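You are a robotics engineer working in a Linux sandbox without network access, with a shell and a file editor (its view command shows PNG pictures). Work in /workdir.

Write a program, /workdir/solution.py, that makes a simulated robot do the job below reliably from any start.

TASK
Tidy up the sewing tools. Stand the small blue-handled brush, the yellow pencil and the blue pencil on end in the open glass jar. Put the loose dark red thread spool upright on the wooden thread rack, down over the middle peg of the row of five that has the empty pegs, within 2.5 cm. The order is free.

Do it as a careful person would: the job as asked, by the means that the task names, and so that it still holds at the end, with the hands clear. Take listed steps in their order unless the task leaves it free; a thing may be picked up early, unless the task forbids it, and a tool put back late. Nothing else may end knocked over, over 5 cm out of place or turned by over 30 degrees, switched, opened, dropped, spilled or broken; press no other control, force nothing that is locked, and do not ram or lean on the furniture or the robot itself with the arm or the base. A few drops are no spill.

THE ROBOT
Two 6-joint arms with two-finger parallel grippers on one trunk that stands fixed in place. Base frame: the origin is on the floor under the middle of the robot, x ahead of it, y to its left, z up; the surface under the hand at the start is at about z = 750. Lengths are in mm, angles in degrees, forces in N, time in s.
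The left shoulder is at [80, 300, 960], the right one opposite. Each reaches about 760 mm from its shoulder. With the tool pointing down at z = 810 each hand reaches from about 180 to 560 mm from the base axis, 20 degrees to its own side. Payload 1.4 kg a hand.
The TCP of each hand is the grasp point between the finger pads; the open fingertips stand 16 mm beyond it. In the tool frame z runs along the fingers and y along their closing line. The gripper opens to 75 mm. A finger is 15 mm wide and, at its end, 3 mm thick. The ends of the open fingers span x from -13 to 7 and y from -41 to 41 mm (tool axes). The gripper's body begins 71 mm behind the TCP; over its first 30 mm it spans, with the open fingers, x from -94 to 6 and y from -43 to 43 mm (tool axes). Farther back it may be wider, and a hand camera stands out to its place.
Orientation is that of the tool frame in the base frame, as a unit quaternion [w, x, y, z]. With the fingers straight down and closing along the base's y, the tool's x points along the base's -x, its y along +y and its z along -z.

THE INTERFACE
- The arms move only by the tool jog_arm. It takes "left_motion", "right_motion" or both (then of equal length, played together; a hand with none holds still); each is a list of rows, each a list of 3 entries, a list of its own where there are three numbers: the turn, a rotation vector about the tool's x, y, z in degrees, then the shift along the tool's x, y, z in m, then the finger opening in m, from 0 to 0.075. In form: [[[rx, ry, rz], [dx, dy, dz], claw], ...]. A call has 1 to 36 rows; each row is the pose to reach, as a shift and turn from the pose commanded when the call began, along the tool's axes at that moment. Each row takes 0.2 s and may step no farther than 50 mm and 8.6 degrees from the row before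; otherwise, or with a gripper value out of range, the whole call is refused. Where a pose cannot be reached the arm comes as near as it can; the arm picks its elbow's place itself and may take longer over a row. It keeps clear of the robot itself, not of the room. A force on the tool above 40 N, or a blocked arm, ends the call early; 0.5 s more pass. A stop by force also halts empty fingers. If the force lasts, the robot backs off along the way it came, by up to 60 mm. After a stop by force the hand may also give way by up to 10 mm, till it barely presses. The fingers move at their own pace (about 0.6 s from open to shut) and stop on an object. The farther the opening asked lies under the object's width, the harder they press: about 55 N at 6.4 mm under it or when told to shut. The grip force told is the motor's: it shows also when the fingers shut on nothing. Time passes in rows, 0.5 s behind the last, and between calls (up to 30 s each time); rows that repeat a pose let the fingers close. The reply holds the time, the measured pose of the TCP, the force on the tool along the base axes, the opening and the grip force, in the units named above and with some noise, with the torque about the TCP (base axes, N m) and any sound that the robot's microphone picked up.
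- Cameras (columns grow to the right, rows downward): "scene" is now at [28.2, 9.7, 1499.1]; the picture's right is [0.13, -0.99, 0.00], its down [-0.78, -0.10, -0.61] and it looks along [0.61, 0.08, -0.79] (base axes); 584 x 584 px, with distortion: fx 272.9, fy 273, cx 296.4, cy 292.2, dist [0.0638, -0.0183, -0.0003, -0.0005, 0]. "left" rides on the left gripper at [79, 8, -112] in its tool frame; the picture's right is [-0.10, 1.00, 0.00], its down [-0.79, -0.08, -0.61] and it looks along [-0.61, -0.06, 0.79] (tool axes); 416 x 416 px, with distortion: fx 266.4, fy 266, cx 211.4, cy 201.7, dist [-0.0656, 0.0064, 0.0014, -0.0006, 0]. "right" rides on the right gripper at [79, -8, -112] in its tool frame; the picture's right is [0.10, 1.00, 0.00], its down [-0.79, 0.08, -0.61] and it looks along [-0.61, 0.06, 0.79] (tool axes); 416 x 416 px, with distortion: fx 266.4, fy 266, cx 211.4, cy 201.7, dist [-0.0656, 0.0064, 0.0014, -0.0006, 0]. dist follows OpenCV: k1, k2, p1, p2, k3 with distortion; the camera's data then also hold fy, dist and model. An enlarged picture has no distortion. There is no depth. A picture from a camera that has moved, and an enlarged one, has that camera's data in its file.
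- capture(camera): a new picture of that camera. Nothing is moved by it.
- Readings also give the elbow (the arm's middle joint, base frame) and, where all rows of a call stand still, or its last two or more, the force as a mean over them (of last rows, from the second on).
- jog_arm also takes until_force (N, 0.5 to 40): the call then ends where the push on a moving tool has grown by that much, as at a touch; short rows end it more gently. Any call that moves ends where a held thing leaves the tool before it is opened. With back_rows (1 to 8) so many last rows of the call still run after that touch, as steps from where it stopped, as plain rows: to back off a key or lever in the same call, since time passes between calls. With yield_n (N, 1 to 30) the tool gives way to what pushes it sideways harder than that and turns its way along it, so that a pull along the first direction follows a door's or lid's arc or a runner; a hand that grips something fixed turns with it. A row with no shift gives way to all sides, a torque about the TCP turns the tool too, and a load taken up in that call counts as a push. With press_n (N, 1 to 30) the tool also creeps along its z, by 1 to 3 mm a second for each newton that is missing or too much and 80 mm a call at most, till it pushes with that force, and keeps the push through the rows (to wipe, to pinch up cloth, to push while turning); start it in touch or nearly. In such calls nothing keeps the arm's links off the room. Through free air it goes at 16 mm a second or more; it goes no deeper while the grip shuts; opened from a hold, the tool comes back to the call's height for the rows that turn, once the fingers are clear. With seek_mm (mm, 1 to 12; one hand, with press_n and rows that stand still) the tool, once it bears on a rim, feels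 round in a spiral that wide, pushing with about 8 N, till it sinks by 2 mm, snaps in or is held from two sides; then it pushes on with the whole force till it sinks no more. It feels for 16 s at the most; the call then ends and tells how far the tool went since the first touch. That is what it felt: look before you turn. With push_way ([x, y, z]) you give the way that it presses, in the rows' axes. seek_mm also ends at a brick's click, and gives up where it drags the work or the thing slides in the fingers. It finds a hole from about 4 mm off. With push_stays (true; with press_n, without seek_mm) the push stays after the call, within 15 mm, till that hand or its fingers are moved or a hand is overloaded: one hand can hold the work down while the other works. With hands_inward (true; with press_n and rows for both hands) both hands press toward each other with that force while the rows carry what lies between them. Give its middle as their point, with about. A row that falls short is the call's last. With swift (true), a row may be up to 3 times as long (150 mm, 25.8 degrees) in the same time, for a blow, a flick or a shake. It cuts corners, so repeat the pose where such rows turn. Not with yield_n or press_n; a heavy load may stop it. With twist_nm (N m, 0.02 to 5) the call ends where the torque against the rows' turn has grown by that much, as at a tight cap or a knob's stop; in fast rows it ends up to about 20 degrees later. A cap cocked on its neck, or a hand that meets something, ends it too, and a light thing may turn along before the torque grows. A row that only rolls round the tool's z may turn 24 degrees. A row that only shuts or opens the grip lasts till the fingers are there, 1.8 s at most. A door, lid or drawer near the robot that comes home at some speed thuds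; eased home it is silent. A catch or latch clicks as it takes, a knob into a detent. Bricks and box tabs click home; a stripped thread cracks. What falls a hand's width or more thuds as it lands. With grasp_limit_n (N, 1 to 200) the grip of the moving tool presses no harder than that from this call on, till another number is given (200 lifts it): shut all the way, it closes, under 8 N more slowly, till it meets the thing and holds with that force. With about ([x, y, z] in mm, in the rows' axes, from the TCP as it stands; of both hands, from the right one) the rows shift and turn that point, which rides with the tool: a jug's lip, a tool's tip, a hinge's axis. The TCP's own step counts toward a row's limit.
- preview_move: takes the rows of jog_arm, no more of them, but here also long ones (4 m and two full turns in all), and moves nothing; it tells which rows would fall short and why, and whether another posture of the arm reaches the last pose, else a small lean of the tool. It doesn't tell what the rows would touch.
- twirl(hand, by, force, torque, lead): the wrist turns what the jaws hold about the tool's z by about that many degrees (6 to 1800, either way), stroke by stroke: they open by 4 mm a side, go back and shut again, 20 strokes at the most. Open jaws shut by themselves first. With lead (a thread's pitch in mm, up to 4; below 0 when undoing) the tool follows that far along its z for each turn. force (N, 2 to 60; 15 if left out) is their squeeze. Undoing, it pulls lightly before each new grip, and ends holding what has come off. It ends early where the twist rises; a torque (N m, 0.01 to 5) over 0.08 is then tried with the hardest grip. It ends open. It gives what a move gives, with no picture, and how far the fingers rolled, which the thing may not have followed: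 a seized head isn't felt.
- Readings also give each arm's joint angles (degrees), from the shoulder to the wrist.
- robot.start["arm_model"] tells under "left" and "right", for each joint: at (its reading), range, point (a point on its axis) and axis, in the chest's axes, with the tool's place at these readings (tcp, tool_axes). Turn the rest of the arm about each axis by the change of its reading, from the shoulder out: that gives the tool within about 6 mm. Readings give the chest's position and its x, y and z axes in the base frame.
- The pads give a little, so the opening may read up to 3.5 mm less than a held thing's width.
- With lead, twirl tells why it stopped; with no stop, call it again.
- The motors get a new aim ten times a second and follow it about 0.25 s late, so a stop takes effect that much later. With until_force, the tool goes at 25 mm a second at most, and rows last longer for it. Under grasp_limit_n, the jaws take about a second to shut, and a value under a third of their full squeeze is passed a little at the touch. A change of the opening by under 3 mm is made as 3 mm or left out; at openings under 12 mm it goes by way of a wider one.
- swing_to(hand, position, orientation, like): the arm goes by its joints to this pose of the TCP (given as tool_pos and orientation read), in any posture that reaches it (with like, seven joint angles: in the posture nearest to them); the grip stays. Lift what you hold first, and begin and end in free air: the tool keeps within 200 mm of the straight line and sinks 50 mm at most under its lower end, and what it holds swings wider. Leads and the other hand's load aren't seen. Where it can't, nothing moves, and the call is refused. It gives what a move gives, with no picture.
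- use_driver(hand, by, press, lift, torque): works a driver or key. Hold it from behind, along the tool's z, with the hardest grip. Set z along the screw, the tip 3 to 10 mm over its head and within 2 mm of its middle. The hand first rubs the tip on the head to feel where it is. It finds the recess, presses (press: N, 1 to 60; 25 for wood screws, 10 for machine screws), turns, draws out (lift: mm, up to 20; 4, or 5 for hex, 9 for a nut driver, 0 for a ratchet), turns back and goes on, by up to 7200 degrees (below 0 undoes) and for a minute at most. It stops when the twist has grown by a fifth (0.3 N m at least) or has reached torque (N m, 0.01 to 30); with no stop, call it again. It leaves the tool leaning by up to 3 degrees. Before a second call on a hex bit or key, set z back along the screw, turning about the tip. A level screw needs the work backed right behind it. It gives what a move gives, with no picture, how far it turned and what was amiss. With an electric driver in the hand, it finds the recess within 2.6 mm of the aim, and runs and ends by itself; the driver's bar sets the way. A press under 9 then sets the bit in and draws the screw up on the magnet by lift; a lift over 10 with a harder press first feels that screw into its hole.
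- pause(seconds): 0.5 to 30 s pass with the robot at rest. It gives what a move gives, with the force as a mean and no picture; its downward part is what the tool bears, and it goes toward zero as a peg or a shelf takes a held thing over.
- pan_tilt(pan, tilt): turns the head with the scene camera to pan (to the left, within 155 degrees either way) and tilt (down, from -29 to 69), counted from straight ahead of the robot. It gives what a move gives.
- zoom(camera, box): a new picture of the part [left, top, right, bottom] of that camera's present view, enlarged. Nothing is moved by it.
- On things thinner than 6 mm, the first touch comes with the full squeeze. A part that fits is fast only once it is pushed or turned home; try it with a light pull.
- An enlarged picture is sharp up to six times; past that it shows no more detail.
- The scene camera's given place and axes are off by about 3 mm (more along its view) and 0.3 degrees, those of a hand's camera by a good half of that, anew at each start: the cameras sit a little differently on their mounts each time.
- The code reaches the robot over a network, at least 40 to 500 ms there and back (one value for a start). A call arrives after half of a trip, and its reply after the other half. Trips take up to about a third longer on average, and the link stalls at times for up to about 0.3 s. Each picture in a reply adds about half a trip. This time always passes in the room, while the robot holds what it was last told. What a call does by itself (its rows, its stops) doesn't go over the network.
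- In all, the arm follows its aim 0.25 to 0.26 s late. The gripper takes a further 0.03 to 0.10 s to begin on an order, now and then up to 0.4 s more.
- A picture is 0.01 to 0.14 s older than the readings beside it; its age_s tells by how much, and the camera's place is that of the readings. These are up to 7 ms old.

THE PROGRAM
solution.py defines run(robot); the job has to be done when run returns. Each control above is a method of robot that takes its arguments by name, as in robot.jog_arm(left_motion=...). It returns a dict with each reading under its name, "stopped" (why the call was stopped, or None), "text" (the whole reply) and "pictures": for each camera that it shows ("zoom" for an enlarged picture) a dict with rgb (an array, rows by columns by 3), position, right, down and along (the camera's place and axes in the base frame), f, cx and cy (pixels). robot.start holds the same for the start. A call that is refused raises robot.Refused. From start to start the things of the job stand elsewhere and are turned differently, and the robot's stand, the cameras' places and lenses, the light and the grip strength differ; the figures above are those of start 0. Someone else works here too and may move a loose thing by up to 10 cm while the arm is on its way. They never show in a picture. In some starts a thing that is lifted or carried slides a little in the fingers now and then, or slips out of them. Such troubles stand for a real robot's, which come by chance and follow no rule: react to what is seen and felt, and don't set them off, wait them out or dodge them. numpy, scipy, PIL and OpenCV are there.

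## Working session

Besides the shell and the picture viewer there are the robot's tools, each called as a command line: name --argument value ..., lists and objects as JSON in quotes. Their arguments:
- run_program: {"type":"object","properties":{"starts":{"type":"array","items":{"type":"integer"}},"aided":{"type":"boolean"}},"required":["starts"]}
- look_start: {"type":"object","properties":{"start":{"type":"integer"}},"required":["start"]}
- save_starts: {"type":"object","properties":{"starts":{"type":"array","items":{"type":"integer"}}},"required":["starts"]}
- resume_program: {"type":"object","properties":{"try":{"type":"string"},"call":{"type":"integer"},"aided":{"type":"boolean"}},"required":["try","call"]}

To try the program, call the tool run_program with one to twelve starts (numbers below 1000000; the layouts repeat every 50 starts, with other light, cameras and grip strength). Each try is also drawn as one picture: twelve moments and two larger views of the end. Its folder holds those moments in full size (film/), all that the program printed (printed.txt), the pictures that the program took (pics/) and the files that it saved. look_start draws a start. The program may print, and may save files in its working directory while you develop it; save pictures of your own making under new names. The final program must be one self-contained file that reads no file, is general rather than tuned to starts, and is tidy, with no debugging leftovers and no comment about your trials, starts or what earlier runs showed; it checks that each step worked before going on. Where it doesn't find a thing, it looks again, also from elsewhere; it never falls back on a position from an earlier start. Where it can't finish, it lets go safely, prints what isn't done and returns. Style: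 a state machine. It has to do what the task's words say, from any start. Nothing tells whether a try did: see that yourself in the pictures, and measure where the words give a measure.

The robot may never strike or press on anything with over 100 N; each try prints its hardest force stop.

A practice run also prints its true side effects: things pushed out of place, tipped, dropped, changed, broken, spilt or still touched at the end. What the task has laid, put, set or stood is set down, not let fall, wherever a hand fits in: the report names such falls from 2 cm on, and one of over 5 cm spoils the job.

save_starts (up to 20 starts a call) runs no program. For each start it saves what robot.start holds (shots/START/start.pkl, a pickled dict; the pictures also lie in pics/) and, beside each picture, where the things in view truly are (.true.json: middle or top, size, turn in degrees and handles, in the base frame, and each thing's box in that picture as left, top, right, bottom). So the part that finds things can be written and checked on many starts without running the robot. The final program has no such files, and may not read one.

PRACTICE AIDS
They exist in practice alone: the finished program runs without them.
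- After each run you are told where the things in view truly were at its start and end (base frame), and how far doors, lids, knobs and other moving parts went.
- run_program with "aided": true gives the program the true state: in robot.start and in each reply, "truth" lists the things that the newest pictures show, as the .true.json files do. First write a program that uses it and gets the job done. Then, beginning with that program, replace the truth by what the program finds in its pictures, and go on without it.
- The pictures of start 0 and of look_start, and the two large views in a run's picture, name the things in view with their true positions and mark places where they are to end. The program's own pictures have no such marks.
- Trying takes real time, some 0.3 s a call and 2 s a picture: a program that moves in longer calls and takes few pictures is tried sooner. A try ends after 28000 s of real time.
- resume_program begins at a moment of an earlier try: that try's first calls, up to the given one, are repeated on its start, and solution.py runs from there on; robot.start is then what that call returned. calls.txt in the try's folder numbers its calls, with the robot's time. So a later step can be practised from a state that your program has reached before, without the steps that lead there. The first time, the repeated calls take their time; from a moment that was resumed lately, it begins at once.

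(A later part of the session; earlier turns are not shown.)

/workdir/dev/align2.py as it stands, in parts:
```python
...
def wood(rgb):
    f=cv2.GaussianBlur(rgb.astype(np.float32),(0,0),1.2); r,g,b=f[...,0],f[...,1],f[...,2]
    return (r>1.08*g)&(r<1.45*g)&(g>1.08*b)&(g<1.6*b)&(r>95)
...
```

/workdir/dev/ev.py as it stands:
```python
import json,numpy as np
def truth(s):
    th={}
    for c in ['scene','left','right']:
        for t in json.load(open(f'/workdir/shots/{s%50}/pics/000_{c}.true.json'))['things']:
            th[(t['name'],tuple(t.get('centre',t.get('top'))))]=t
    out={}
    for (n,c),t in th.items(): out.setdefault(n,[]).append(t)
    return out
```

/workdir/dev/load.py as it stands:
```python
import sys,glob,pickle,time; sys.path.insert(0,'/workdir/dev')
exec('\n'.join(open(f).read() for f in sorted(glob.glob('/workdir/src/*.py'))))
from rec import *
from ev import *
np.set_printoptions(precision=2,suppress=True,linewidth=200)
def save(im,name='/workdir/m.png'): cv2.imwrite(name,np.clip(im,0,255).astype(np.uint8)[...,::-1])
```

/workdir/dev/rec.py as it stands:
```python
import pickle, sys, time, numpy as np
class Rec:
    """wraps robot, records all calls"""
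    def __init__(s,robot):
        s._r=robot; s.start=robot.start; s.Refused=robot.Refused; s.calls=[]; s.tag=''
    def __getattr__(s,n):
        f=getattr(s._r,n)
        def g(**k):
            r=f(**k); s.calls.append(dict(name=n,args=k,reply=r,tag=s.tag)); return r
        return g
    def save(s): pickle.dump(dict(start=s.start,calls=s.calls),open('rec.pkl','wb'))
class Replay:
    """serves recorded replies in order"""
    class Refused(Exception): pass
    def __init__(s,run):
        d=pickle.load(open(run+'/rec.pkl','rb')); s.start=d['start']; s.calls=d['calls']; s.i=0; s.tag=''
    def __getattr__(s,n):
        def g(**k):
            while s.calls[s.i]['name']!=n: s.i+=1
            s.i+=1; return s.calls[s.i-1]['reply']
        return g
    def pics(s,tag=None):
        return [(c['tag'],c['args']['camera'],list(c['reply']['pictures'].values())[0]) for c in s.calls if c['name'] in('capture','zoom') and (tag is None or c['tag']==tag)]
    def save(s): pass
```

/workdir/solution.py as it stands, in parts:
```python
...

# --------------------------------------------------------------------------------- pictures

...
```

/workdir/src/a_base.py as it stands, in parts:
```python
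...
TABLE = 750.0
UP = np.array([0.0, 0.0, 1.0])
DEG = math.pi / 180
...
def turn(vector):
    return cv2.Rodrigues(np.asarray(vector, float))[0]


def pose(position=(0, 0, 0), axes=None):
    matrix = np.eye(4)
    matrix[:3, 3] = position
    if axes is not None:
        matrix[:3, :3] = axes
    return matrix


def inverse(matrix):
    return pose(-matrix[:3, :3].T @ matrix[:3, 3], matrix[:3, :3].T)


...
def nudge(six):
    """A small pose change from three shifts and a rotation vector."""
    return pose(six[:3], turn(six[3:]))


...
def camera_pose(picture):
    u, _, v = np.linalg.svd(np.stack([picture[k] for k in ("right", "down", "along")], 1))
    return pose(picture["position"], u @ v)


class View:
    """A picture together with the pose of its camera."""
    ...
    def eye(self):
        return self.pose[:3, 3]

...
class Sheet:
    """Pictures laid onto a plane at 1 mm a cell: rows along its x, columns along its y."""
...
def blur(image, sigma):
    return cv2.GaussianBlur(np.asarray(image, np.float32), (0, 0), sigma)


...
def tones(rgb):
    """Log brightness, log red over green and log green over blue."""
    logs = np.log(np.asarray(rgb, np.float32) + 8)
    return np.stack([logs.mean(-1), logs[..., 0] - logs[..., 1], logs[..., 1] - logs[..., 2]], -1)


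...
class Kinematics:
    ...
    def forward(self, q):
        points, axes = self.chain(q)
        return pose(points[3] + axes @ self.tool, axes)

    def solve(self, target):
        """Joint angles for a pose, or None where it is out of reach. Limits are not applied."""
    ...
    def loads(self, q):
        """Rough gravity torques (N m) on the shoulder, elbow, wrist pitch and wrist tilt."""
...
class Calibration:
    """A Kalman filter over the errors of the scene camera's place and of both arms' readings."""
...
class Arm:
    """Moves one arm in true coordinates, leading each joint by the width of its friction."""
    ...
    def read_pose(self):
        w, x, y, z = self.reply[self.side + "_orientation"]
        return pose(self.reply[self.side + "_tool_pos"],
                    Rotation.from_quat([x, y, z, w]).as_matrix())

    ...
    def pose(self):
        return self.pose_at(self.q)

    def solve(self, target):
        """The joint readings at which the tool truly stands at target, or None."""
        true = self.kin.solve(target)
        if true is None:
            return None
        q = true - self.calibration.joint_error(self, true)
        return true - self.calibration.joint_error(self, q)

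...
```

```bash
cd /workdir && cut -c1-260 runs/009_start1/out.txt | awk 'NR<=22 || /select/ {c++} {print}' | (head -24; echo ...; tail -62); echo; cut -c1-260 runs/009_start5/out.txt
```

```text
[0] prepare 
[32] look 
[41] select 
[41] approach brush right [407.6 -83.4 765.5] (-34, -15) o34 
[42] confirm brush
confirm None Rod([328.2 -29.2 754. ] [ 82.6 -56.4   0. ])
confirm: the brush is no longer there
[43] recover brush
[45] look brush
[55] select brush
[55] approach brush right [408.3 -83.9 765.5] (-34, -15) o34 
[56] confirm brush
confirm None Rod([328.9 -29.8 754. ] [ 82.6 -56.3   0. ])
confirm: the brush is no longer there
[57] recover brush
[59] look brush
[69] select brush
[69] approach brush right [407.6 -83.2 765.5] (-34, -15) o34 
[70] confirm brush
confirm None Rod([328.2 -29.1 754. ] [ 82.6 -56.3   0. ])
confirm: the brush is no longer there
[71] recover brush
[73] look brush
[83] select brush
...
[233] release blue pencil
[237] look blue pencil
yellow pencil standing 0.6727981577719766 Rod([ 722.4 -209.3  904.2] [-47.5 -17.8 -86.2]) [ 667.7 -227.9  750. ]
blue pencil standing 0.735285374103114 Rod([ 664.7 -215.9  756. ] [23.5  0.  97.2]) [ 667.7 -227.9  750. ]
[247] select blue pencil
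[247] approach spool left [506.7 260.5 790. ] (0, 25) o59 
approach: 0.079 is not a number from 0 to 0.075
[247] recover spool
[249] look spool
yellow pencil standing 0.672300307229197 Rod([ 722.5 -209.2  904.2] [-47.5 -17.8 -86.2]) [ 667.7 -227.9  750. ]
blue pencil standing 0.7321005940902978 Rod([ 664.7 -215.9  756. ] [23.5  0.  97.2]) [ 667.7 -227.9  750. ]
[259] select spool
[259] approach spool left [506.7 260.5 790. ] (0, 25) o59 
approach: 0.079 is not a number from 0 to 0.075
[259] recover spool
[261] look spool
yellow pencil standing 0.6722983318106073 Rod([ 722.4 -209.3  904.2] [-47.5 -17.8 -86.2]) [ 667.7 -227.9  750. ]
blue pencil standing 0.7314029066474177 Rod([ 664.7 -215.9  756. ] [23.5  0.  97.2]) [ 667.7 -227.9  750. ]
[271] select spool
[271] approach spool left [506.8 260.4 790. ] (0, 25) o59 
approach: 0.079 is not a number from 0 to 0.075
[271] recover spool
[273] look spool
yellow pencil standing 0.6724760562357786 Rod([ 722.4 -209.3  904.2] [-47.5 -17.8 -86.2]) [ 667.7 -227.9  750. ]
blue pencil standing 0.7325392212951556 Rod([ 664.7 -215.9  756. ] [23.5  0.  97.2]) [ 667.7 -227.9  750. ]
[283] select spool
[283] approach spool left [506.7 260.5 790. ] (0, 25) o59 
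approach: 0.079 is not a number from 0 to 0.075
[283] recover spool
[285] look spool
yellow pencil standing 0.672216466429034 Rod([ 722.4 -209.3  904.2] [-47.5 -17.8 -86.2]) [ 667.7 -227.9  750. ]
blue pencil standing 0.7319716196507215 Rod([ 664.7 -215.9  756. ] [23.5  0.  97.2]) [ 667.7 -227.9  750. ]
[295] select spool
[295] approach spool left [506.7 260.5 790. ] (0, 25) o59 
approach: 0.079 is not a number from 0 to 0.075
[295] recover spool
[297] look spool
yellow pencil standing 0.6727980745485117 Rod([ 722.4 -209.2  904.2] [-47.5 -17.8 -86.2]) [ 667.7 -227.9  750. ]
blue pencil standing 0.7327428243588656 Rod([ 664.7 -215.9  756. ] [23.5  0.  97.2]) [ 667.7 -227.9  750. ]
[307] select spool
[307] approach spool left [506.8 260.5 790. ] (0, 25) o59 
approach: 0.079 is not a number from 0 to 0.075
[307] recover spool
[309] look spool
yellow pencil standing 0.6719259355533982 Rod([ 722.4 -209.3  904.2] [-47.5 -17.8 -86.2]) [ 667.7 -227.9  750. ]
blue pencil standing 0.7336150441551581 Rod([ 664.7 -215.9  756. ] [23.5  0.  97.2]) [ 667.7 -227.9  750. ]
[319] select spool
[319] approach spool left [506.7 260.5 790. ] (0, 25) o59 
approach: 0.079 is not a number from 0 to 0.075
[319] recover spool
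[321] look spool
yellow pencil standing 0.6724102033037014 Rod([ 722.4 -209.3  904.2] [-47.5 -17.8 -86.2]) [ 667.7 -227.9  750. ]
blue pencil standing 0.7282271700678393 Rod([ 664.7 -215.9  756. ] [23.5  0.  97.2]) [ 667.7 -227.9  750. ]
[331] select spool
[331] approach spool left [506.7 260.5 790. ] (0, 25) o59 
approach: 0.079 is not a number from 0 to 0.075
[331] recover spool
[333] look spool
yellow pencil standing 0.6729295491984653 Rod([ 722.4 -209.3  904.2] [-47.5 -17.8 -86.2]) [ 667.7 -227.9  750. ]
blue pencil standing 0.7306109230266884 Rod([ 664.7 -215.9  756. ] [23.5  0.  97.2]) [ 667.7 -227.9  750. ]
[343] select spool
[343] finish spool

[0] prepare 
[32] look 
[41] select 
[41] approach brush right [ 444.9 -127.9  765. ] (54, 0) o34 REST [ 440.  -138.8  765. ]
[42] confirm brush
confirm Rod([ 437.5 -138.6  754. ] [62.6 78.   0. ]) Rod([ 437.8 -137.9  754. ] [58.1 81.4  0. ])
[43] grasp brush
down [2.8 1.6 0.4] -0.42146191543952227
gripped 8.9
[47] lay_down brush
[51] look brush
[62] select brush
[62] approach brush right [ 437.5 -143.4  765.5] (-91, -15) o34 
[63] confirm brush
confirm Rod([ 421.7 -201.4  754. ] [  0.9 100.    0. ]) Rod([ 437.4 -149.3  754. ] [  1.5 100.    0. ])
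confirm: the brush is no longer there
[64] recover brush
[66] look brush
[76] select brush
[76] approach brush right [ 421.4 -194.6  765.5] (-91, -15) o34 
[77] confirm brush
confirm Rod([ 421.7 -201.9  754. ] [  1.9 100.    0. ]) Rod([ 421.3 -200.5  754. ] [  1.7 100.    0. ])
[78] grasp brush
down [-0.6 -2.2 -1. ] 0.7722694070318994
gripped 8.9
[82] bring brush
[84] inspect brush
inspect 8.9 (Rod([-7.1 -0.  21.3] [97.4  0.  22.5]), np.float64(10.789552681652053)) Rod([-8.4  0.  10.5] [96.5  0.  26.1]) [ 653.2 -258.5  750. ] [ 653.2 -258.5  750. ]
[85] insert brush right [ 648.3 -260.8  854.4] (25, 65) o20 
insert [-0.7 -1.3 -1.1] [1.0, -0.5, 2.1]
insert [-1.2 -0.9 -1.3] [0.6, -0.3, 1.6]
insert [-0.7 -1.1 -1. ] [-0.2, 0.5, 1.8]
insert [-1.1 -0.8 -0.7] [0.9, 0.5, 2.6]
[89] release brush
[93] look brush
brush standing 0.5781414366792887 Rod([ 672.4 -245.9  845.8] [-42.5 -21.2 -88. ]) [ 653.  -258.6  750. ]
[103] select brush
[103] approach yellow pencil right [ 461.7 -268.5  765.5] (77, -15) o32 
[105] confirm yellow pencil
confirm Rod([ 432.6 -394.   754. ] [22.7 97.4  0. ]) Rod([ 432.5 -396.3  754. ] [22.3 97.5  0. ])
[106] grasp yellow pencil
down [ 0.6 -0.3 -0.3] 0.4536077032363437
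gripped 5.9
[110] bring yellow pencil
[111] inspect yellow pencil
inspect 5.9 (Rod([126.5   0.   49.8] [-96.8   0.  -25.2]), np.float64(6.494014710742088)) Rod([123.    0.   45.6] [-96.5   0.  -26.1]) [ 653.  -258.7  750. ] [ 653.  -258.6  750. ]
[112] insert yellow pencil right [ 654.1 -271.3  888.2] (25, 70) o18 
insert [-0.6  1.2 -1.8] [0.2, -0.7, 2.1]
insert [-0.5 -0.1 -2. ] [-1.0, 0.6, 1.5]
insert [-0.7 -1.5 -1.4] [-0.3, 0.4, 1.8]
insert [0.3 1.6 0.1] [0.4, -0.4, 2.4]
[116] release yellow pencil
[120] look yellow pencil
brush standing 0.6040715602575801 Rod([ 671.7 -243.3  844.5] [-41.9 -26.9 -86.7]) [ 653.  -258.7  750. ]
yellow pencil standing 0.6610368596089302 Rod([ 656.  -270.7  756. ] [20.  16.6 96.6]) [ 653.  -258.7  750. ]
[130] select yellow pencil
[130] approach blue pencil right [397.1 -98.2 765.5] (82, -15) o32 
[132] confirm blue pencil
confirm Rod([ 378.6 -226.9  754. ] [15.8 98.7  0. ]) Rod([ 378.6 -227.9  754. ] [14.1 99.   0. ])
[133] grasp blue pencil
down [ 1.7 -0.7 -0.9] 1.2834705008523315
gripped 5.9
[137] bring blue pencil
[139] inspect blue pencil
inspect 5.9 None Rod([122.3   0.   46.1] [-96.6   0.  -26. ]) [ 653.1 -260.   750. ] [ 653.  -258.7  750. ]
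[140] insert blue pencil right [ 635.5 -246.4  887.7] (-35, 70) o18 
insert [-0.9 -0.3 -1.5] [0.4, -0.7, 1.1]
insert [-0.5 -0.9 -1.4] [-0.9, 0.2, 1.7]
insert [-0.3 -1.3 -2. ] [-0.6, -0.4, 1.9]
insert [ 1.6 -0.8  2.6] [0.7, 0.1, 3.5]
[144] release blue pencil
[148] look blue pencil
brush standing 0.9123631771653891 Rod([ 656.7 -259.2  856.5] [ 17.   -3.4 -98.5]) [ 653.1 -259.7  750. ]
yellow pencil standing 0.5211415966379502 Rod([ 668.1 -277.7  756. ] [ 6.7 23.4 97. ]) [ 653.1 -259.7  750. ]
blue pencil standing 0.9193397220224142 Rod([ 635.1 -241.7  756. ] [ 26.1 -19.6  94.5]) [ 653.1 -259.7  750. ]
[158] select blue pencil
[158] approach spool left [501.7 203.5 790. ] (0, 25) o59 
approach: 0.079 is not a number from 0 to 0.075
[158] recover spool
[160] look spool
brush standing 0.9117129240185022 Rod([ 656.7 -259.2  856.5] [ 17.   -3.4 -98.5]) [ 653.1 -259.7  750. ]
yellow pencil standing 0.5210735458186091 Rod([ 668.1 -277.7  756. ] [ 6.7 23.4 97. ]) [ 653.1 -259.7  750. ]
blue pencil standing 0.9195028711110353 Rod([ 635.1 -241.7  756. ] [ 26.1 -19.6  94.5]) [ 653.1 -259.7  750. ]
[170] select spool
[170] approach spool left [501.7 203.5 790. ] (0, 25) o59 
approach: 0.079 is not a number from 0 to 0.075
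[170] recover spool
[172] look spool
brush standing 0.912366783246398 Rod([ 656.7 -259.2  856.5] [ 17.   -3.4 -98.5]) [ 653.1 -259.7  750. ]
yellow pencil standing 0.5208296983338963 Rod([ 668.1 -277.7  756. ] [ 6.7 23.4 97. ]) [ 653.1 -259.7  750. ]
blue pencil standing 0.9193329447880387 Rod([ 635.1 -241.7  756. ] [ 26.1 -19.6  94.5]) [ 653.1 -259.7  750. ]
[182] select spool
[182] approach spool left [501.7 203.5 790. ] (0, 25) o59 
approach: 0.079 is not a number from 0 to 0.075
[182] recover spool
[184] look spool
brush standing 0.9108582315966487 Rod([ 656.7 -259.2  856.5] [ 17.   -3.4 -98.5]) [ 653.1 -259.7  750. ]
yellow pencil standing 0.5210163894024256 Rod([ 668.1 -277.7  756. ] [ 6.7 23.4 97. ]) [ 653.1 -259.7  750. ]
blue pencil standing 0.9189613722264767 Rod([ 635.1 -241.7  756. ] [ 26.1 -19.6  94.5]) [ 653.1 -259.7  750. ]
[194] select spool
[194] approach spool left [501.8 203.5 790. ] (0, 25) o59 
approach: 0.079 is not a number from 0 to 0.075
[194] recover spool
[196] look spool
brush standing 0.9120637234300375 Rod([ 656.7 -259.2  856.5] [ 17.   -3.4 -98.5]) [ 653.1 -259.7  750. ]
yellow pencil standing 0.5210534361273464 Rod([ 668.1 -277.7  756. ] [ 6.7 23.4 97. ]) [ 653.1 -259.7  750. ]
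blue pencil standing 0.9194201771169901 Rod([ 635.1 -241.7  756. ] [ 26.1 -19.6  94.5]) [ 653.1 -259.7  750. ]
[206] select spool
[206] approach spool left [501.8 203.5 790. ] (0, 25) o59 
approach: 0.079 is not a number from 0 to 0.075
[206] recover spool
[208] look spool
brush standing 0.9120336594060063 Rod([ 663.6 -262.7  857.5] [ 10.3  -0.  -99.5]) [ 653.  -259.7  750. ]
yellow pencil standing 0.5208743837705454 Rod([ 668.  -277.7  756. ] [ 6.7 23.4 97. ]) [ 653.  -259.7  750. ]
blue pencil standing 0.9193286392837763 Rod([ 635.  -241.7  756. ] [ 26.1 -19.6  94.5]) [ 653.  -259.7  750. ]
[218] select spool
[218] approach spool left [501.8 203.5 790. ] (0, 25) o59 
approach: 0.079 is not a number from 0 to 0.075
[218] recover spool
[220] look spool
brush standing 0.9105403535068035 Rod([ 656.7 -259.2  856.5] [ 17.   -3.4 -98.5]) [ 653.1 -259.7  750. ]
yellow pencil standing 0.5208067599679751 Rod([ 668.1 -277.7  756. ] [ 6.7 23.4 97. ]) [ 653.1 -259.7  750. ]
blue pencil standing 0.9187500467523932 Rod([ 635.1 -241.7  756. ] [ 26.1 -19.6  94.5]) [ 653.1 -259.7  750. ]
[230] select spool
[230] approach spool left [501.8 203.5 790. ] (0, 25) o59 
approach: 0.079 is not a number from 0 to 0.075
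[230] recover spool
[232] look spool
brush standing 0.9121081680059433 Rod([ 656.7 -259.2  856.5] [ 17.   -3.4 -98.5]) [ 653.1 -259.7  750. ]
yellow pencil standing 0.5208812624053525 Rod([ 668.1 -277.7  756. ] [ 6.7 23.4 97. ]) [ 653.1 -259.7  750. ]
blue pencil standing 0.9192789681255817 Rod([ 635.1 -241.7  756. ] [ 26.1 -19.6  94.5]) [ 653.1 -259.7  750. ]
[242] select spool
[242] approach spool left [501.8 203.6 790. ] (0, 25) o59 
approach: 0.079 is not a number from 0 to 0.075
[242] recover spool
[244] look spool
brush standing 0.9106758353300393 Rod([ 663.6 -262.7  857.5] [ 10.3  -0.  -99.5]) [ 653.1 -259.7  750. ]
yellow pencil standing 0.5211135461304794 Rod([ 668.1 -277.7  756. ] [ 6.7 23.4 97. ]) [ 653.1 -259.7  750. ]
blue pencil standing 0.9189108042046428 Rod([ 635.1 -241.7  756. ] [ 26.1 -19.6  94.5]) [ 653.1 -259.7  750. ]
[254] select spool
[254] finish spool
```

View /workdir/runs/009_start5/film.png

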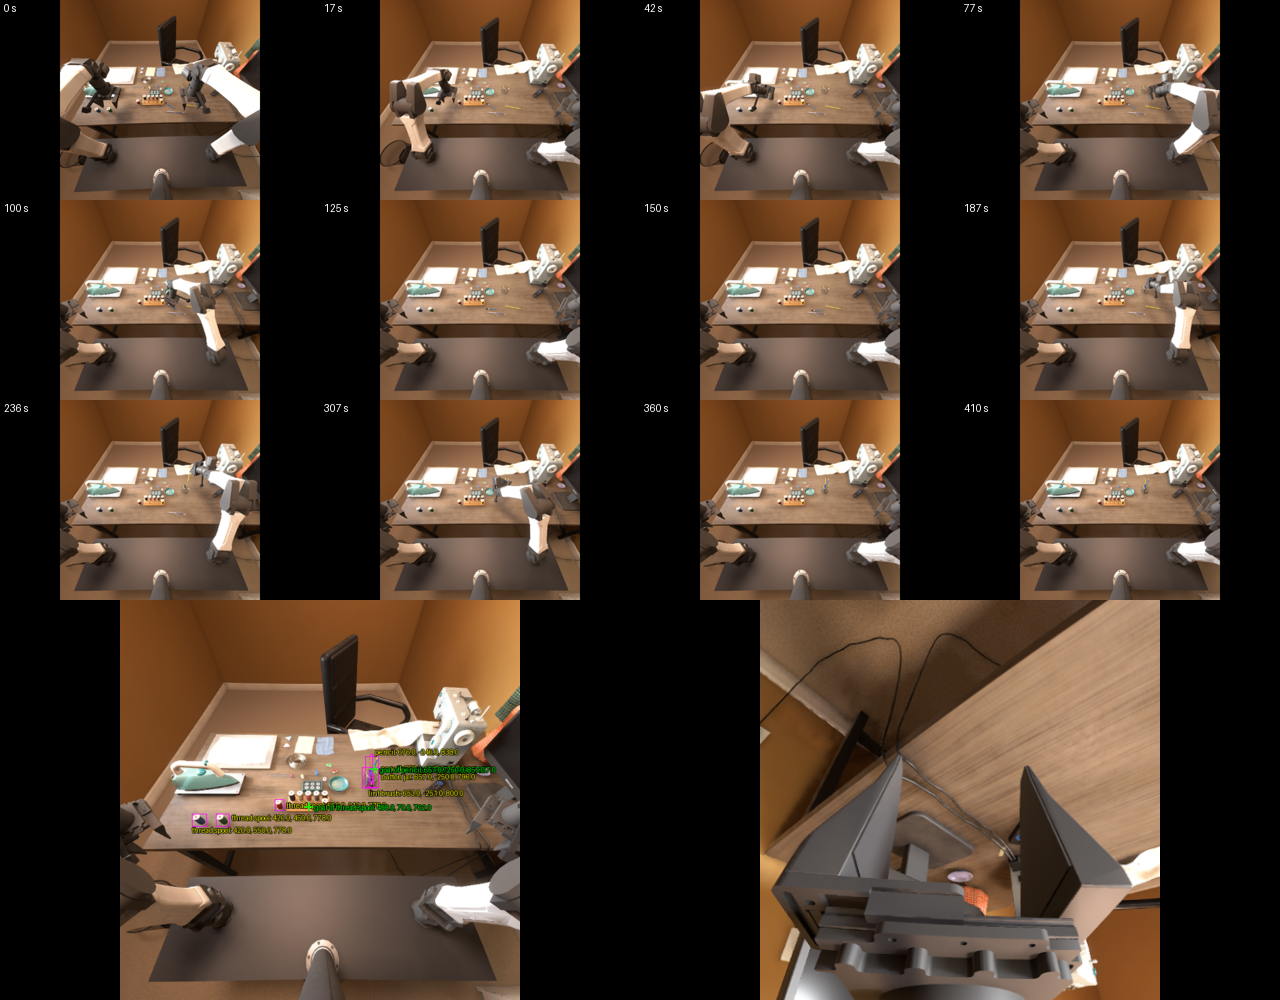

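```bash
cd /workdir && cat > dev/tp.py <<'E'
# tp.py cols size run:idx,idx ... or run:tagprefix  -> montage of recorded pictures
import sys,pickle,cv2,numpy as np,glob
cols,S=int(sys.argv[1]),int(sys.argv[2]); ims=[]
for a in sys.argv[3:]:
    run,sel=a.split(':',1); C=pickle.load(open(f'/workdir/runs/{run}/rec.pkl','rb'))['calls']
    P=[(i,c) for i,c in enumerate(C) if c['name'] in('capture','zoom')]
    for x in sel.split(','):
        for i,c in P:
            if (x.isdigit() and i==int(x)) or (not x.isdigit() and c['tag'].startswith(x)):
                im=np.array(list(c['reply']['pictures'].values())[0]['rgb'])[...,::-1]; s=S/max(im.shape[:2])
                im=cv2.resize(im,None,fx=s,fy=s,interpolation=cv2.INTER_AREA if s<1 else cv2.INTER_CUBIC); o=np.zeros((S,S,3),np.uint8); o[:im.shape[0],:im.shape[1]]=im[:S,:S]
                cv2.putText(o,f"{run[-8:]} {i} {c['tag']}",(3,12),0,.4,(0,255,255),1); ims.append(o)
while len(ims)%cols: ims.append(np.zeros((S,S,3),np.uint8))
cv2.imwrite('/workdir/m.png',np.vstack([np.hstack(ims[i:i+cols]) for i in range(0,len(ims),cols)]))
E
python3 dev/tp.py 4 400 009_start1:42,inspect,release 009_start5:inspect,release,156; grep -v -e '^\[' -e standing runs/009_start1/out.txt | uniq | cut -c1-200 | sed -n 17,40p; ls -la --time-style=full-iso runs/009_start*/{solution.py,rec.pkl}
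```

```text
confirm Rod([ 554.4 -378.   754. ] [ -2.1 100.    0. ]) Rod([ 552.  -375.9  754. ] [ -0.8 100.    0. ])
down [ 1.2  1.  -3.5] 3.6449185056482065
gripped 6.0
inspect 6.0 (Rod([-40.3  -0.    5.1] [96.5 -0.  26.2]), np.float64(3.6621560933015047)) Rod([-43.7   0.    3.8] [96.6  0.  26. ]) [ 668.1 -227.5  750. ] [ 664.5 -227.2  750. ]
insert [-0.7 -0.9 -1.4] [3.8, -0.1, 1.6]
insert [-2.  -0.5 -2.9] [0.2, 0.1, 1.9]
insert [-0.6 -0.3 -2.1] [1.0, -0.1, 2.1]
insert [-0.5 -0.2  0.9] [0.2, 0.7, 3.1]
confirm Rod([ 511.6 -171.4  754. ] [32.2 94.7  0. ]) Rod([ 511.4 -170.9  754. ] [32.1 94.7  0. ])
down [ 1.5  0.7 -2.7] 2.7135412131547128
gripped 6.5
confirm Rod([ 458.  -188.5  754. ] [  0.1 100.    0. ]) Rod([ 456.5 -185.8  754. ] [  0.3 100.    0. ])
down [ 0.1 -2.9 -4. ] 3.88437361929482
gripped 0.0
grasp: the fingers closed to 0.0 mm
confirm Rod([ 421.5 -264.5  754. ] [ -1.3 100.    0. ]) Rod([ 422.1 -266.8  754. ] [-3.6 99.9  0. ])
down [ 1.1 -0.4 -3.8] 3.9671598870759226
gripped 5.5
inspect 5.5 (Rod([126.4   0.   58.8] [-96.2   0.  -27.2]), np.float64(9.568844097700035)) Rod([120.9   0.   50.9] [-96.2  -0.  -27.2]) [ 667.7 -228.   750. ] [ 667.8 -227.9  750. ]
insert [-1.1  0.7 -2.9] [1.4, -0.3, 2.0]
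insert [-1.  -0.3 -2.9] [0.8, 1.0, 2.3]
insert [-1.1  0.4 -3.7] [-0.4, 1.0, 2.2]
insert [ 1.2 -0.2  1.7] [-0.5, 0.6, 2.3]
approach: 0.079 is not a number from 0 to 0.075
-rw-r--r-- 1 agent agent 218597329 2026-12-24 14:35:56.758283295 +0000 runs/009_start1/rec.pkl
-rw-r--r-- 1 agent agent     63106 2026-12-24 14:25:19.364006401 +0000 runs/009_start1/solution.py
-rw-r--r-- 1 agent agent 151937916 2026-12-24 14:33:28.482277876 +0000 runs/009_start5/rec.pkl
-rw-r--r-- 1 agent agent     63106 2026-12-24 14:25:20.978547564 +0000 runs/009_start5/solution.py
```

View /workdir/m.png

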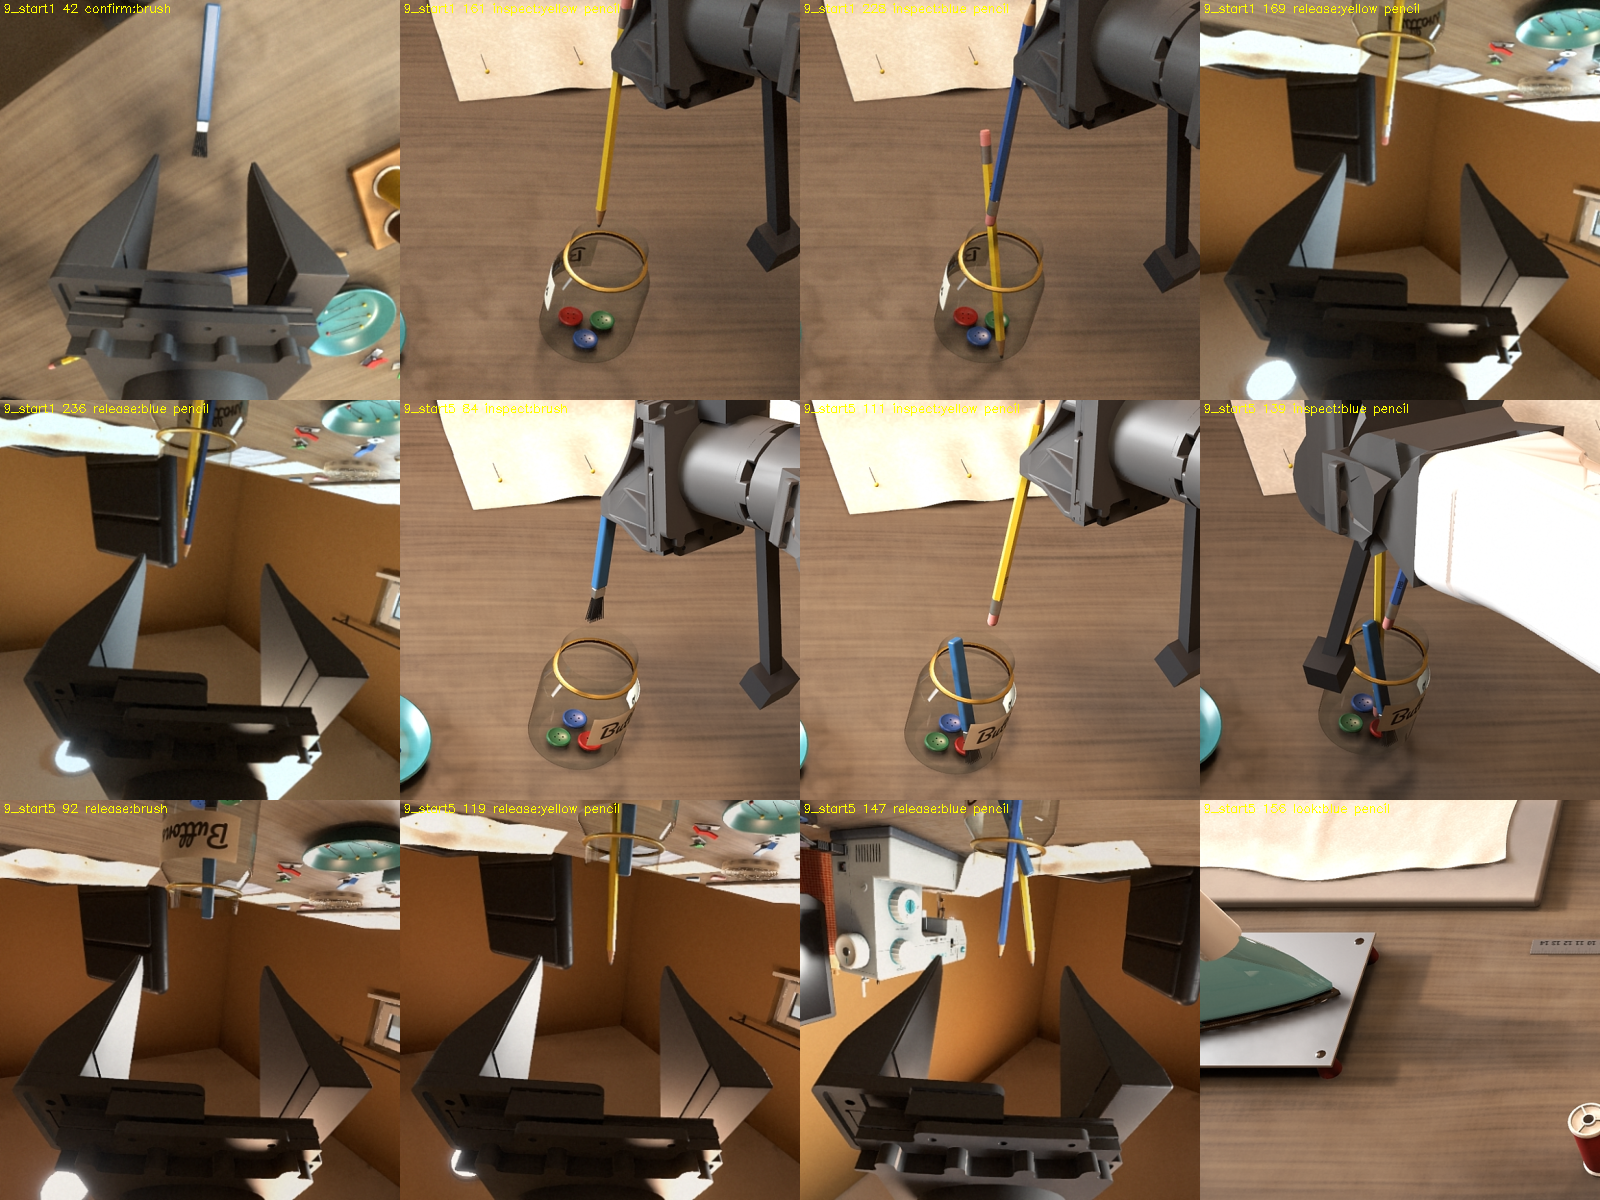

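```bash
cd /workdir && cat > /tmp/t.py <<'E'
exec(open('/workdir/dev/load.py').read())
import json
# sample tones on stick centre lines in the saved start hand pictures, via their true boxes
rows=[]; tiles=[]
for s in range(30):
    st=pickle.load(open(f'/workdir/shots/{s}/start.pkl','rb'))
    for cam in('right','left'):
        p=st['pictures'][cam]; v=View(p,camera_pose(p)); th=json.load(open(f'/workdir/shots/{s}/pics/000_{cam}.true.json'))['things']
        tone=tones(blur(v.rgb,1.2)); wood=np.median(tone[60:150,60:350].reshape(-1,3),0)
        if cam=='right': rows.append((s,np.exp(wood[0])-8,wood[1],wood[2]))
    p=st['pictures']['scene']; v=View(p,camera_pose(p)); sh=Sheet([v],pose(UP*TABLE),(400,560),(-150,50)); w=np.median(tones(sh.rgb).reshape(-1,3),0)
    rows[-1]+=(np.exp(w[0])-8,w[1],w[2])
print(np.array(rows).T[1:].round(2))
C=pickle.load(open('/workdir/runs/009_start1/rec.pkl','rb'))['calls']
im=np.asarray(C[42]['reply']['pictures']['right']['rgb'],np.float32); t=tones(blur(im,.7)); w=np.median(t[60:150,60:350].reshape(-1,3),0); print(w)
print((t[60,204:228]-w).T.round(2)); print(im[60,204:228].T.astype(int))
E
python3 /tmp/t.py
```

```text
[[153.05  90.11  77.98 129.83  47.08 101.7  104.09 115.17 116.2  137.21 141.36 106.97  87.69  82.18  57.57  98.96  64.35 114.32  55.46  61.25  56.18  99.23  62.39  77.52 113.72 101.74  43.78 124.74
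   63.07  96.12]
 [  0.25   0.16   0.21   0.23   0.35   0.26   0.24   0.26   0.25   0.22   0.26   0.23   0.22   0.26   0.3    0.33   0.26   0.22   0.32   0.34   0.35   0.22   0.33   0.22   0.21   0.21   0.29   0.27
    0.36   0.34]
 [  0.28   0.23   0.25   0.29   0.42   0.25   0.27   0.24   0.26   0.27   0.28   0.28   0.27   0.27   0.31   0.27   0.36   0.25   0.45   0.42   0.43   0.25   0.34   0.18   0.27   0.24   0.34   0.29
    0.44   0.35]
 [158.37 118.35 117.55 113.7  111.57 126.15 108.12 119.1  116.01 141.79 136.97 124.5  114.73 115.81 117.1  118.79 112.98 119.1  129.55 114.93 114.04 132.63  91.08 118.35 100.46 152.38 115.83 163.58
  142.02 122.03]
 [  0.2    0.23   0.24   0.24   0.2    0.24   0.26   0.26   0.2    0.23   0.22   0.25   0.25   0.23   0.21   0.28   0.22   0.29   0.26   0.19   0.25   0.27   0.28   0.22   0.23   0.17   0.25   0.23
    0.18   0.21]
 [  0.25   0.26   0.27   0.31   0.22   0.25   0.28   0.26   0.23   0.28   0.27   0.29   0.29   0.27   0.2    0.29   0.27   0.31   0.29   0.27   0.25   0.31   0.3    0.23   0.29   0.19   0.27   0.26
    0.24   0.26]]
[4.94 0.15 0.22]
[[-0.01 -0.03 -0.05 -0.07 -0.16 -0.31 -0.23  0.09  0.34  0.43  0.45  0.45  0.45  0.45  0.46  0.47  0.46  0.39  0.27  0.23  0.15  0.12  0.11  0.09]
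 [-0.01 -0.01 -0.02 -0.04 -0.1  -0.22 -0.32 -0.3  -0.25 -0.22 -0.2  -0.19 -0.19 -0.19 -0.19 -0.2  -0.22 -0.26 -0.32 -0.32 -0.23 -0.12 -0.05 -0.03]
 [-0.03 -0.04 -0.05 -0.09 -0.17 -0.28 -0.36 -0.35 -0.31 -0.3  -0.29 -0.29 -0.28 -0.28 -0.29 -0.29 -0.3  -0.34 -0.37 -0.36 -0.3  -0.19 -0.11 -0.07]]
[[156 151 147 142 123  79  75 123 180 199 200 202 202 202 204 206 204 181 132 147 136 156 167 168]
 [135 130 127 125 116  86  95 145 199 212 210 211 212 210 214 216 218 204 164 179 150 148 149 148]
 [111 107 104 108 109  93 115 167 218 230 226 227 226 225 229 232 237 229 197 209 164 143 131 125]]
```

```bash
cd /workdir && cat > dev/lag.py <<'E'
exec(open('/workdir/dev/load.py').read())
def lags(run,side):
    R=Replay('/workdir/runs/'+run); a=Arm(R,side,Calibration()); T=a.kin.forward(a.aim); out=[]; qp=a.q
    for c in R.calls:
        if c['name']!='jog_arm' or side+'_motion' not in c['args']: continue
        rows=c['args'][side+'_motion']; Ts=[T@pose(np.array(r[1])*1000,turn(np.radians(r[0]))) for r in rows]
        Q=np.array([a.kin.solve(x) for x in [T]+Ts]); T=Ts[-1]; a.reply=c['reply']; q=a.q
        out.append((c['tag'],Q/DEG,q/DEG,qp/DEG,np.array(c['reply'][side+'_joint angles'])[a.kin.JOINTS],a.kin.loads(q),c['reply']['stopped'])); qp=q
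    return out
if __name__=='__main__':
  for run,side in(('009_start1','right'),('009_start5','right'),('009_start1','left'),('009_start5','left')):
    L=lags(run,side); print(run,side,len(L),'q-joint readings sd',np.std([l[2]-l[4] for l in L],0),'mean',np.mean([l[2]-l[4] for l in L],0))
    for d in(1,-1):
        s=''
        for j in range(6):
            v=[l[1][-1,j]-l[2][j] for l in L if len(l[1])>5 and d*(l[1][-1,j]-l[1][max(-6,-len(l[1])),j])>.25 and d*(l[2][j]-l[3][j])>.8 and not l[0].startswith('grasp')]
            s+=f' {np.median(v):5.2f}±{1.5*np.median(np.abs(v-np.median(v))):.2f}({len(v):2})' if v else ' '*15
        print('  ',d,s)
E
python3 dev/lag.py
```

```text
009_start1 right 89 q-joint readings sd [0.04 0.07 0.11 0.11 0.05 0.06] mean [-0.    0.    0.04 -0.04 -0.01  0.  ]
   1   0.24±0.06(18)  0.72±0.18(21)  0.40±0.25(26)  0.07±0.22(18)  0.21±0.14(14)  0.22±0.16(18)
   -1  -0.23±0.10(19) -0.75±0.30(31) -0.44±0.44(28) -0.19±0.50(23) -0.47±0.19(14) -0.31±0.20(19)
009_start5 right 68 q-joint readings sd [0.03 0.05 0.08 0.09 0.06 0.06] mean [ 0.01  0.02  0.   -0.02  0.02  0.  ]
   1   0.30±0.07(10)  0.71±0.12(19)  0.47±0.22(23)  0.32±0.28(10)  0.31±0.21( 9)  0.29±0.25(12)
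   -1  -0.18±0.15(14) -0.70±0.53(17) -0.42±0.23(11) -0.43±0.33(24) -0.28±0.09( 7) -0.31±0.06(12)
009_start1 left 31 q-joint readings sd [0.05 0.06 0.07 0.05 0.05 0.06] mean [-0.03 -0.03  0.04 -0.02  0.01 -0.02]
   1   0.22±0.04( 3)  0.39±0.22(10)  0.27±0.49( 3)  0.40±0.12(10)  0.39±0.08( 2)  0.35±0.13( 4)
   -1  -0.13±0.05( 3) -0.49±0.19( 4) -0.58±0.18(11)  0.02±0.31( 4) -0.25±0.00( 1) -0.31±0.06( 2)
009_start5 left 31 q-joint readings sd [0.05 0.05 0.05 0.05 0.07 0.05] mean [-0.04  0.01  0.01  0.   -0.01 -0.02]
   1   0.16±0.06( 3)  0.33±0.14(10)  0.59±0.16( 3)  0.30±0.08(10)  0.43±0.11( 2)  0.34±0.13( 4)
   -1  -0.25±0.05( 4) -0.72±0.06( 4) -0.41±0.23(11) -0.38±0.23( 4) -0.40±0.00( 1) -0.35±0.02( 2)
```

```bash
cd /workdir && cat > /tmp/t.py <<'E'
exec(open('/workdir/dev/lag.py').read().replace("__name__=='__main__'","0"))
from scipy.optimize import least_squares
for run,side in(('009_start1','right'),('009_start5','right'),('009_start1','left')):
    L=[l for l in lags(run,side)]; L=[l for i,l in enumerate(L) if not l[0].startswith('grasp') and not l[0].startswith('lay')]
    R=Replay('/workdir/runs/'+run); a=Arm(R,side,Calibration())
    for j in range(6):
        LD=[np.array([a.kin.loads(q*DEG)[min(max(j-1,0),3)] for q in l[1]]) for l in L]
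        def res(p,use):
            p=p*use; r=[]
            for l,ld in zip(L,LD):
                q=l[3][j]
                for aim,g in zip(l[1][1:,j],ld[1:]):
                    F=p[0]+p[1]*abs(g); c=aim+p[2]+p[3]*g; q=min(max(q,c-F),c+F)
                r.append(q-l[2][j])
            return np.array(r)
        o=''
        for use in([1,0,0,0],[1,0,1,0],[1,1,1,1]):
            f=least_squares(res,[.3,0.001,0.001,0.001],args=(np.array(use),),loss='soft_l1',f_scale=.1); o+=f' | {f.x*use} sd {f.fun.std():.2f} mad {1.5*np.median(abs(f.fun)):.2f}'
        print(run,side,j,o)
E
python3 /tmp/t.py
```

```text
009_start1 right 0  | [0.23 0.   0.   0.  ] sd 0.10 mad 0.08 | [ 0.22  0.   -0.02  0.  ] sd 0.10 mad 0.06 | [ 0.12  0.01  0.18 -0.02] sd 0.10 mad 0.07
009_start1 right 1  | [0.73 0.   0.   0.  ] sd 0.24 mad 0.24 | [ 0.73  0.   -0.01  0.  ] sd 0.24 mad 0.25 | [ 0.02  0.08  0.19 -0.  ] sd 0.19 mad 0.15
009_start1 right 2  | [0.44 0.   0.   0.  ] sd 0.29 mad 0.28 | [0.44 0.   0.03 0.  ] sd 0.29 mad 0.29 | [ 1.69 -0.26 -0.28  0.05] sd 0.29 mad 0.24
009_start1 right 3  | [0.13 0.   0.   0.  ] sd 0.33 mad 0.23 | [0.13 0.   0.01 0.  ] sd 0.33 mad 0.24 | [ 0.    0.26 -0.05  0.18] sd 0.27 mad 0.25
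009_start1 right 4  | [0.31 0.   0.   0.  ] sd 0.19 mad 0.19 | [ 0.28 -0.    0.09  0.  ] sd 0.19 mad 0.14 | [ 0.    2.46 -0.14  2.2 ] sd 0.14 mad 0.11
009_start1 right 5  | [0.26 0.   0.   0.  ] sd 0.14 mad 0.14 | [0.26 0.   0.   0.  ] sd 0.14 mad 0.14 | [ 0.25 -0.29  0.07 -0.89] sd 0.14 mad 0.14
009_start5 right 0  | [0.21 0.   0.   0.  ] sd 0.10 mad 0.13 | [ 0.22  0.   -0.08  0.  ] sd 0.10 mad 0.07 | [ 0.26 -0.01  0.03 -0.01] sd 0.10 mad 0.09
009_start5 right 1  | [0.72 0.   0.   0.  ] sd 0.22 mad 0.17 | [ 0.73 -0.    0.01  0.  ] sd 0.23 mad 0.16 | [ 0.12  0.08 -0.28  0.05] sd 0.12 mad 0.12
009_start5 right 2  | [0.42 0.   0.   0.  ] sd 0.27 mad 0.22 | [ 0.41  0.   -0.03  0.  ] sd 0.27 mad 0.22 | [-0.03  0.1  -0.74  0.15] sd 0.26 mad 0.17
009_start5 right 3  | [0.33 0.   0.   0.  ] sd 0.31 mad 0.28 | [ 0.29 -0.    0.07  0.  ] sd 0.31 mad 0.30 | [ 0.35 -0.12 -0.22  0.46] sd 0.26 mad 0.27
009_start5 right 4  | [0.26 0.   0.   0.  ] sd 0.16 mad 0.15 | [ 0.27  0.   -0.02  0.  ] sd 0.16 mad 0.14 | [ 0.16  0.18 -0.03  1.13] sd 0.15 mad 0.11
009_start5 right 5  | [0.34 0.   0.   0.  ] sd 0.17 mad 0.13 | [0.33 0.   0.03 0.  ] sd 0.17 mad 0.15 | [0.28 0.57 0.04 0.09] sd 0.16 mad 0.15
009_start1 left 0  | [0.22 0.   0.   0.  ] sd 0.09 mad 0.06 | [0.23 0.   0.02 0.  ] sd 0.09 mad 0.06 | [ 0.2   0.    0.06 -0.01] sd 0.09 mad 0.07
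009_start1 left 1  | [0.51 0.   0.   0.  ] sd 0.19 mad 0.21 | [0.48 0.   0.06 0.  ] sd 0.19 mad 0.23 | [ 0.27  0.04  0.19 -0.03] sd 0.17 mad 0.15
009_start1 left 2  | [0.53 0.   0.   0.  ] sd 0.23 mad 0.15 | [ 0.53 -0.    0.05  0.  ] sd 0.22 mad 0.15 | [-1.33  0.37  3.13 -0.64] sd 0.19 mad 0.15
009_start1 left 3  | [0.37 0.   0.   0.  ] sd 0.23 mad 0.18 | [0.38 0.   0.01 0.  ] sd 0.23 mad 0.19 | [ 0.37 -0.16 -0.19  1.16] sd 0.18 mad 0.15
009_start1 left 4  | [0.27 0.   0.   0.  ] sd 0.12 mad 0.10 | [ 0.28 -0.    0.03  0.  ] sd 0.12 mad 0.09 | [ 0.28 -0.32  0.01  1.  ] sd 0.11 mad 0.07
009_start1 left 5  | [0.21 0.   0.   0.  ] sd 0.12 mad 0.10 | [ 0.21 -0.    0.04  0.  ] sd 0.12 mad 0.08 | [ 0.15  2.02  0.03 -0.65] sd 0.10 mad 0.08
```

```bash
cd /workdir && cat > /tmp/t.py <<'E'
exec(open('/workdir/dev/lag.py').read().replace("__name__=='__main__'","0"))
from scipy.optimize import least_squares
for run,side in(('009_start1','right'),('009_start5','right'),('009_start1','left')):
    L=[l for i,l in enumerate(lags(run,side)) if not l[0].startswith('grasp') and not l[0].startswith('lay')]
    R=Replay('/workdir/runs/'+run); a=Arm(R,side,Calibration()); T0=a.read_pose()
    LD=[np.array([np.r_[0,a.kin.loads(q*DEG),0] for q in l[1][1:]]) for l in L]
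    # linearise effect of initial offset
    J=[np.array([[ (a.kin.solve(T0@nudge(e*np.r_[[.1]*3,[.1*DEG]*3])@inverse(T0)@a.kin.forward(q*DEG))/DEG-q)/.1 for e in np.eye(6)] for q in l[1][1:]]) for l in L]
    def res(p,use):
        p=p*use; r=[]
        for l,ld,j in zip(L,LD,J):
            q=l[3]
            for aim,g,jj in zip(l[1][1:],ld,j):
                F=p[6:12]+p[12:18]*abs(g); c=aim+p[:6]@jj+p[18:24]*g; q=np.clip(q,c-F,c+F)
            r.append(q-l[2])
        return np.array(r)
    print(run,side,T0[:3,3],R.start[side+'_orientation'])
    for n in(12,18,24):
        use=np.arange(24)<n
        f=least_squares(lambda p:np.r_[res(p,use).ravel(),p*.01],np.r_[np.zeros(6),[.3]*6,np.zeros(12)],loss='soft_l1',f_scale=.1); r=res(f.x,use)
        print('  ',f.x[:6],f.x[6:12],f.x[13:17],f.x[19:23],'sd',r.std(0),(T0@nudge(f.x[:6]*np.r_[1,1,1,[DEG]*3]))[:3,3])
E
python3 /tmp/t.py
```

```text
009_start1 right [ 282.  -176.4 1033.3] [0.0, -0.002, 1.0, 0.003]
   [-0.04  0.06  0.45  0.15  0.06  0.09] [0.2  0.78 0.43 0.11 0.3  0.29] [0. 0. 0. 0.] [0. 0. 0. 0.] sd [0.1  0.2  0.28 0.31 0.18 0.15] [ 282.04 -176.34 1032.85]
   [-0.25 -0.18  0.51  0.01  0.12  0.04] [0.2  0.18 1.18 0.   0.14 0.25] [ 0.07 -0.16  0.34  2.33] [0. 0. 0. 0.] sd [0.1  0.19 0.29 0.28 0.16 0.15] [ 282.25 -176.57 1032.79]
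   [ 0.03  0.02  0.22 -0.    0.03  0.06] [ 0.23  0.28  1.79 -0.01  0.11  0.27] [ 0.06 -0.28  0.27  1.61] [ 0.01 -0.03  0.18  0.93] sd [0.1  0.18 0.28 0.27 0.15 0.15] [ 281.97 -176.38 1033.08]
009_start5 right [ 280.1 -180.1 1033.6] [0.001, 0.0, 1.0, 0.004]
   [-0.34 -0.05  0.2   0.    0.05  0.16] [0.22 0.77 0.43 0.34 0.26 0.34] [0. 0. 0. 0.] [0. 0. 0. 0.] sd [0.1  0.2  0.26 0.31 0.15 0.16] [ 280.44 -180.15 1033.4 ]
   [-0.52 -0.24  0.92 -0.03  0.13  0.12] [ 0.21 -0.1  -0.11  0.11  0.17  0.35] [0.1  0.11 0.47 0.95] [0. 0. 0. 0.] sd [0.1  0.13 0.25 0.28 0.14 0.16] [ 280.63 -180.33 1032.68]
   [-0.24 -0.26  1.4  -0.01  0.1   0.11] [ 0.22 -0.03 -0.12  0.31  0.17  0.35] [ 0.09  0.1  -0.08  0.2 ] [ 0.   -0.03  0.45  0.79] sd [0.1  0.13 0.24 0.27 0.14 0.16] [ 280.35 -180.34 1032.2 ]
009_start1 left [ 305.5  300.5 1032. ] [-0.001, 0.004, 1.0, 0.005]
   [ 0.25 -0.16  0.52  0.07  0.17  0.01] [0.22 0.48 0.52 0.37 0.27 0.21] [0. 0. 0. 0.] [0. 0. 0. 0.] sd [0.09 0.19 0.21 0.22 0.1  0.12] [ 305.24  300.35 1031.48]
   [ 0.4  -0.2   0.74  0.08  0.2   0.02] [ 0.22  0.24 -2.5   0.16  0.25  0.2 ] [0.05 0.63 1.06 0.44] [0. 0. 0. 0.] sd [0.09 0.17 0.19 0.19 0.1  0.12] [ 305.09  300.31 1031.26]
   [ 0.48 -0.27  1.34  0.16  0.28  0.02] [ 0.22  0.29 -2.24  0.2   0.27  0.2 ] [ 0.04  0.58  0.83 -0.84] [-0.01 -0.03  0.3   1.56] sd [0.09 0.17 0.19 0.18 0.09 0.12] [ 305.01  300.25 1030.66]
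```

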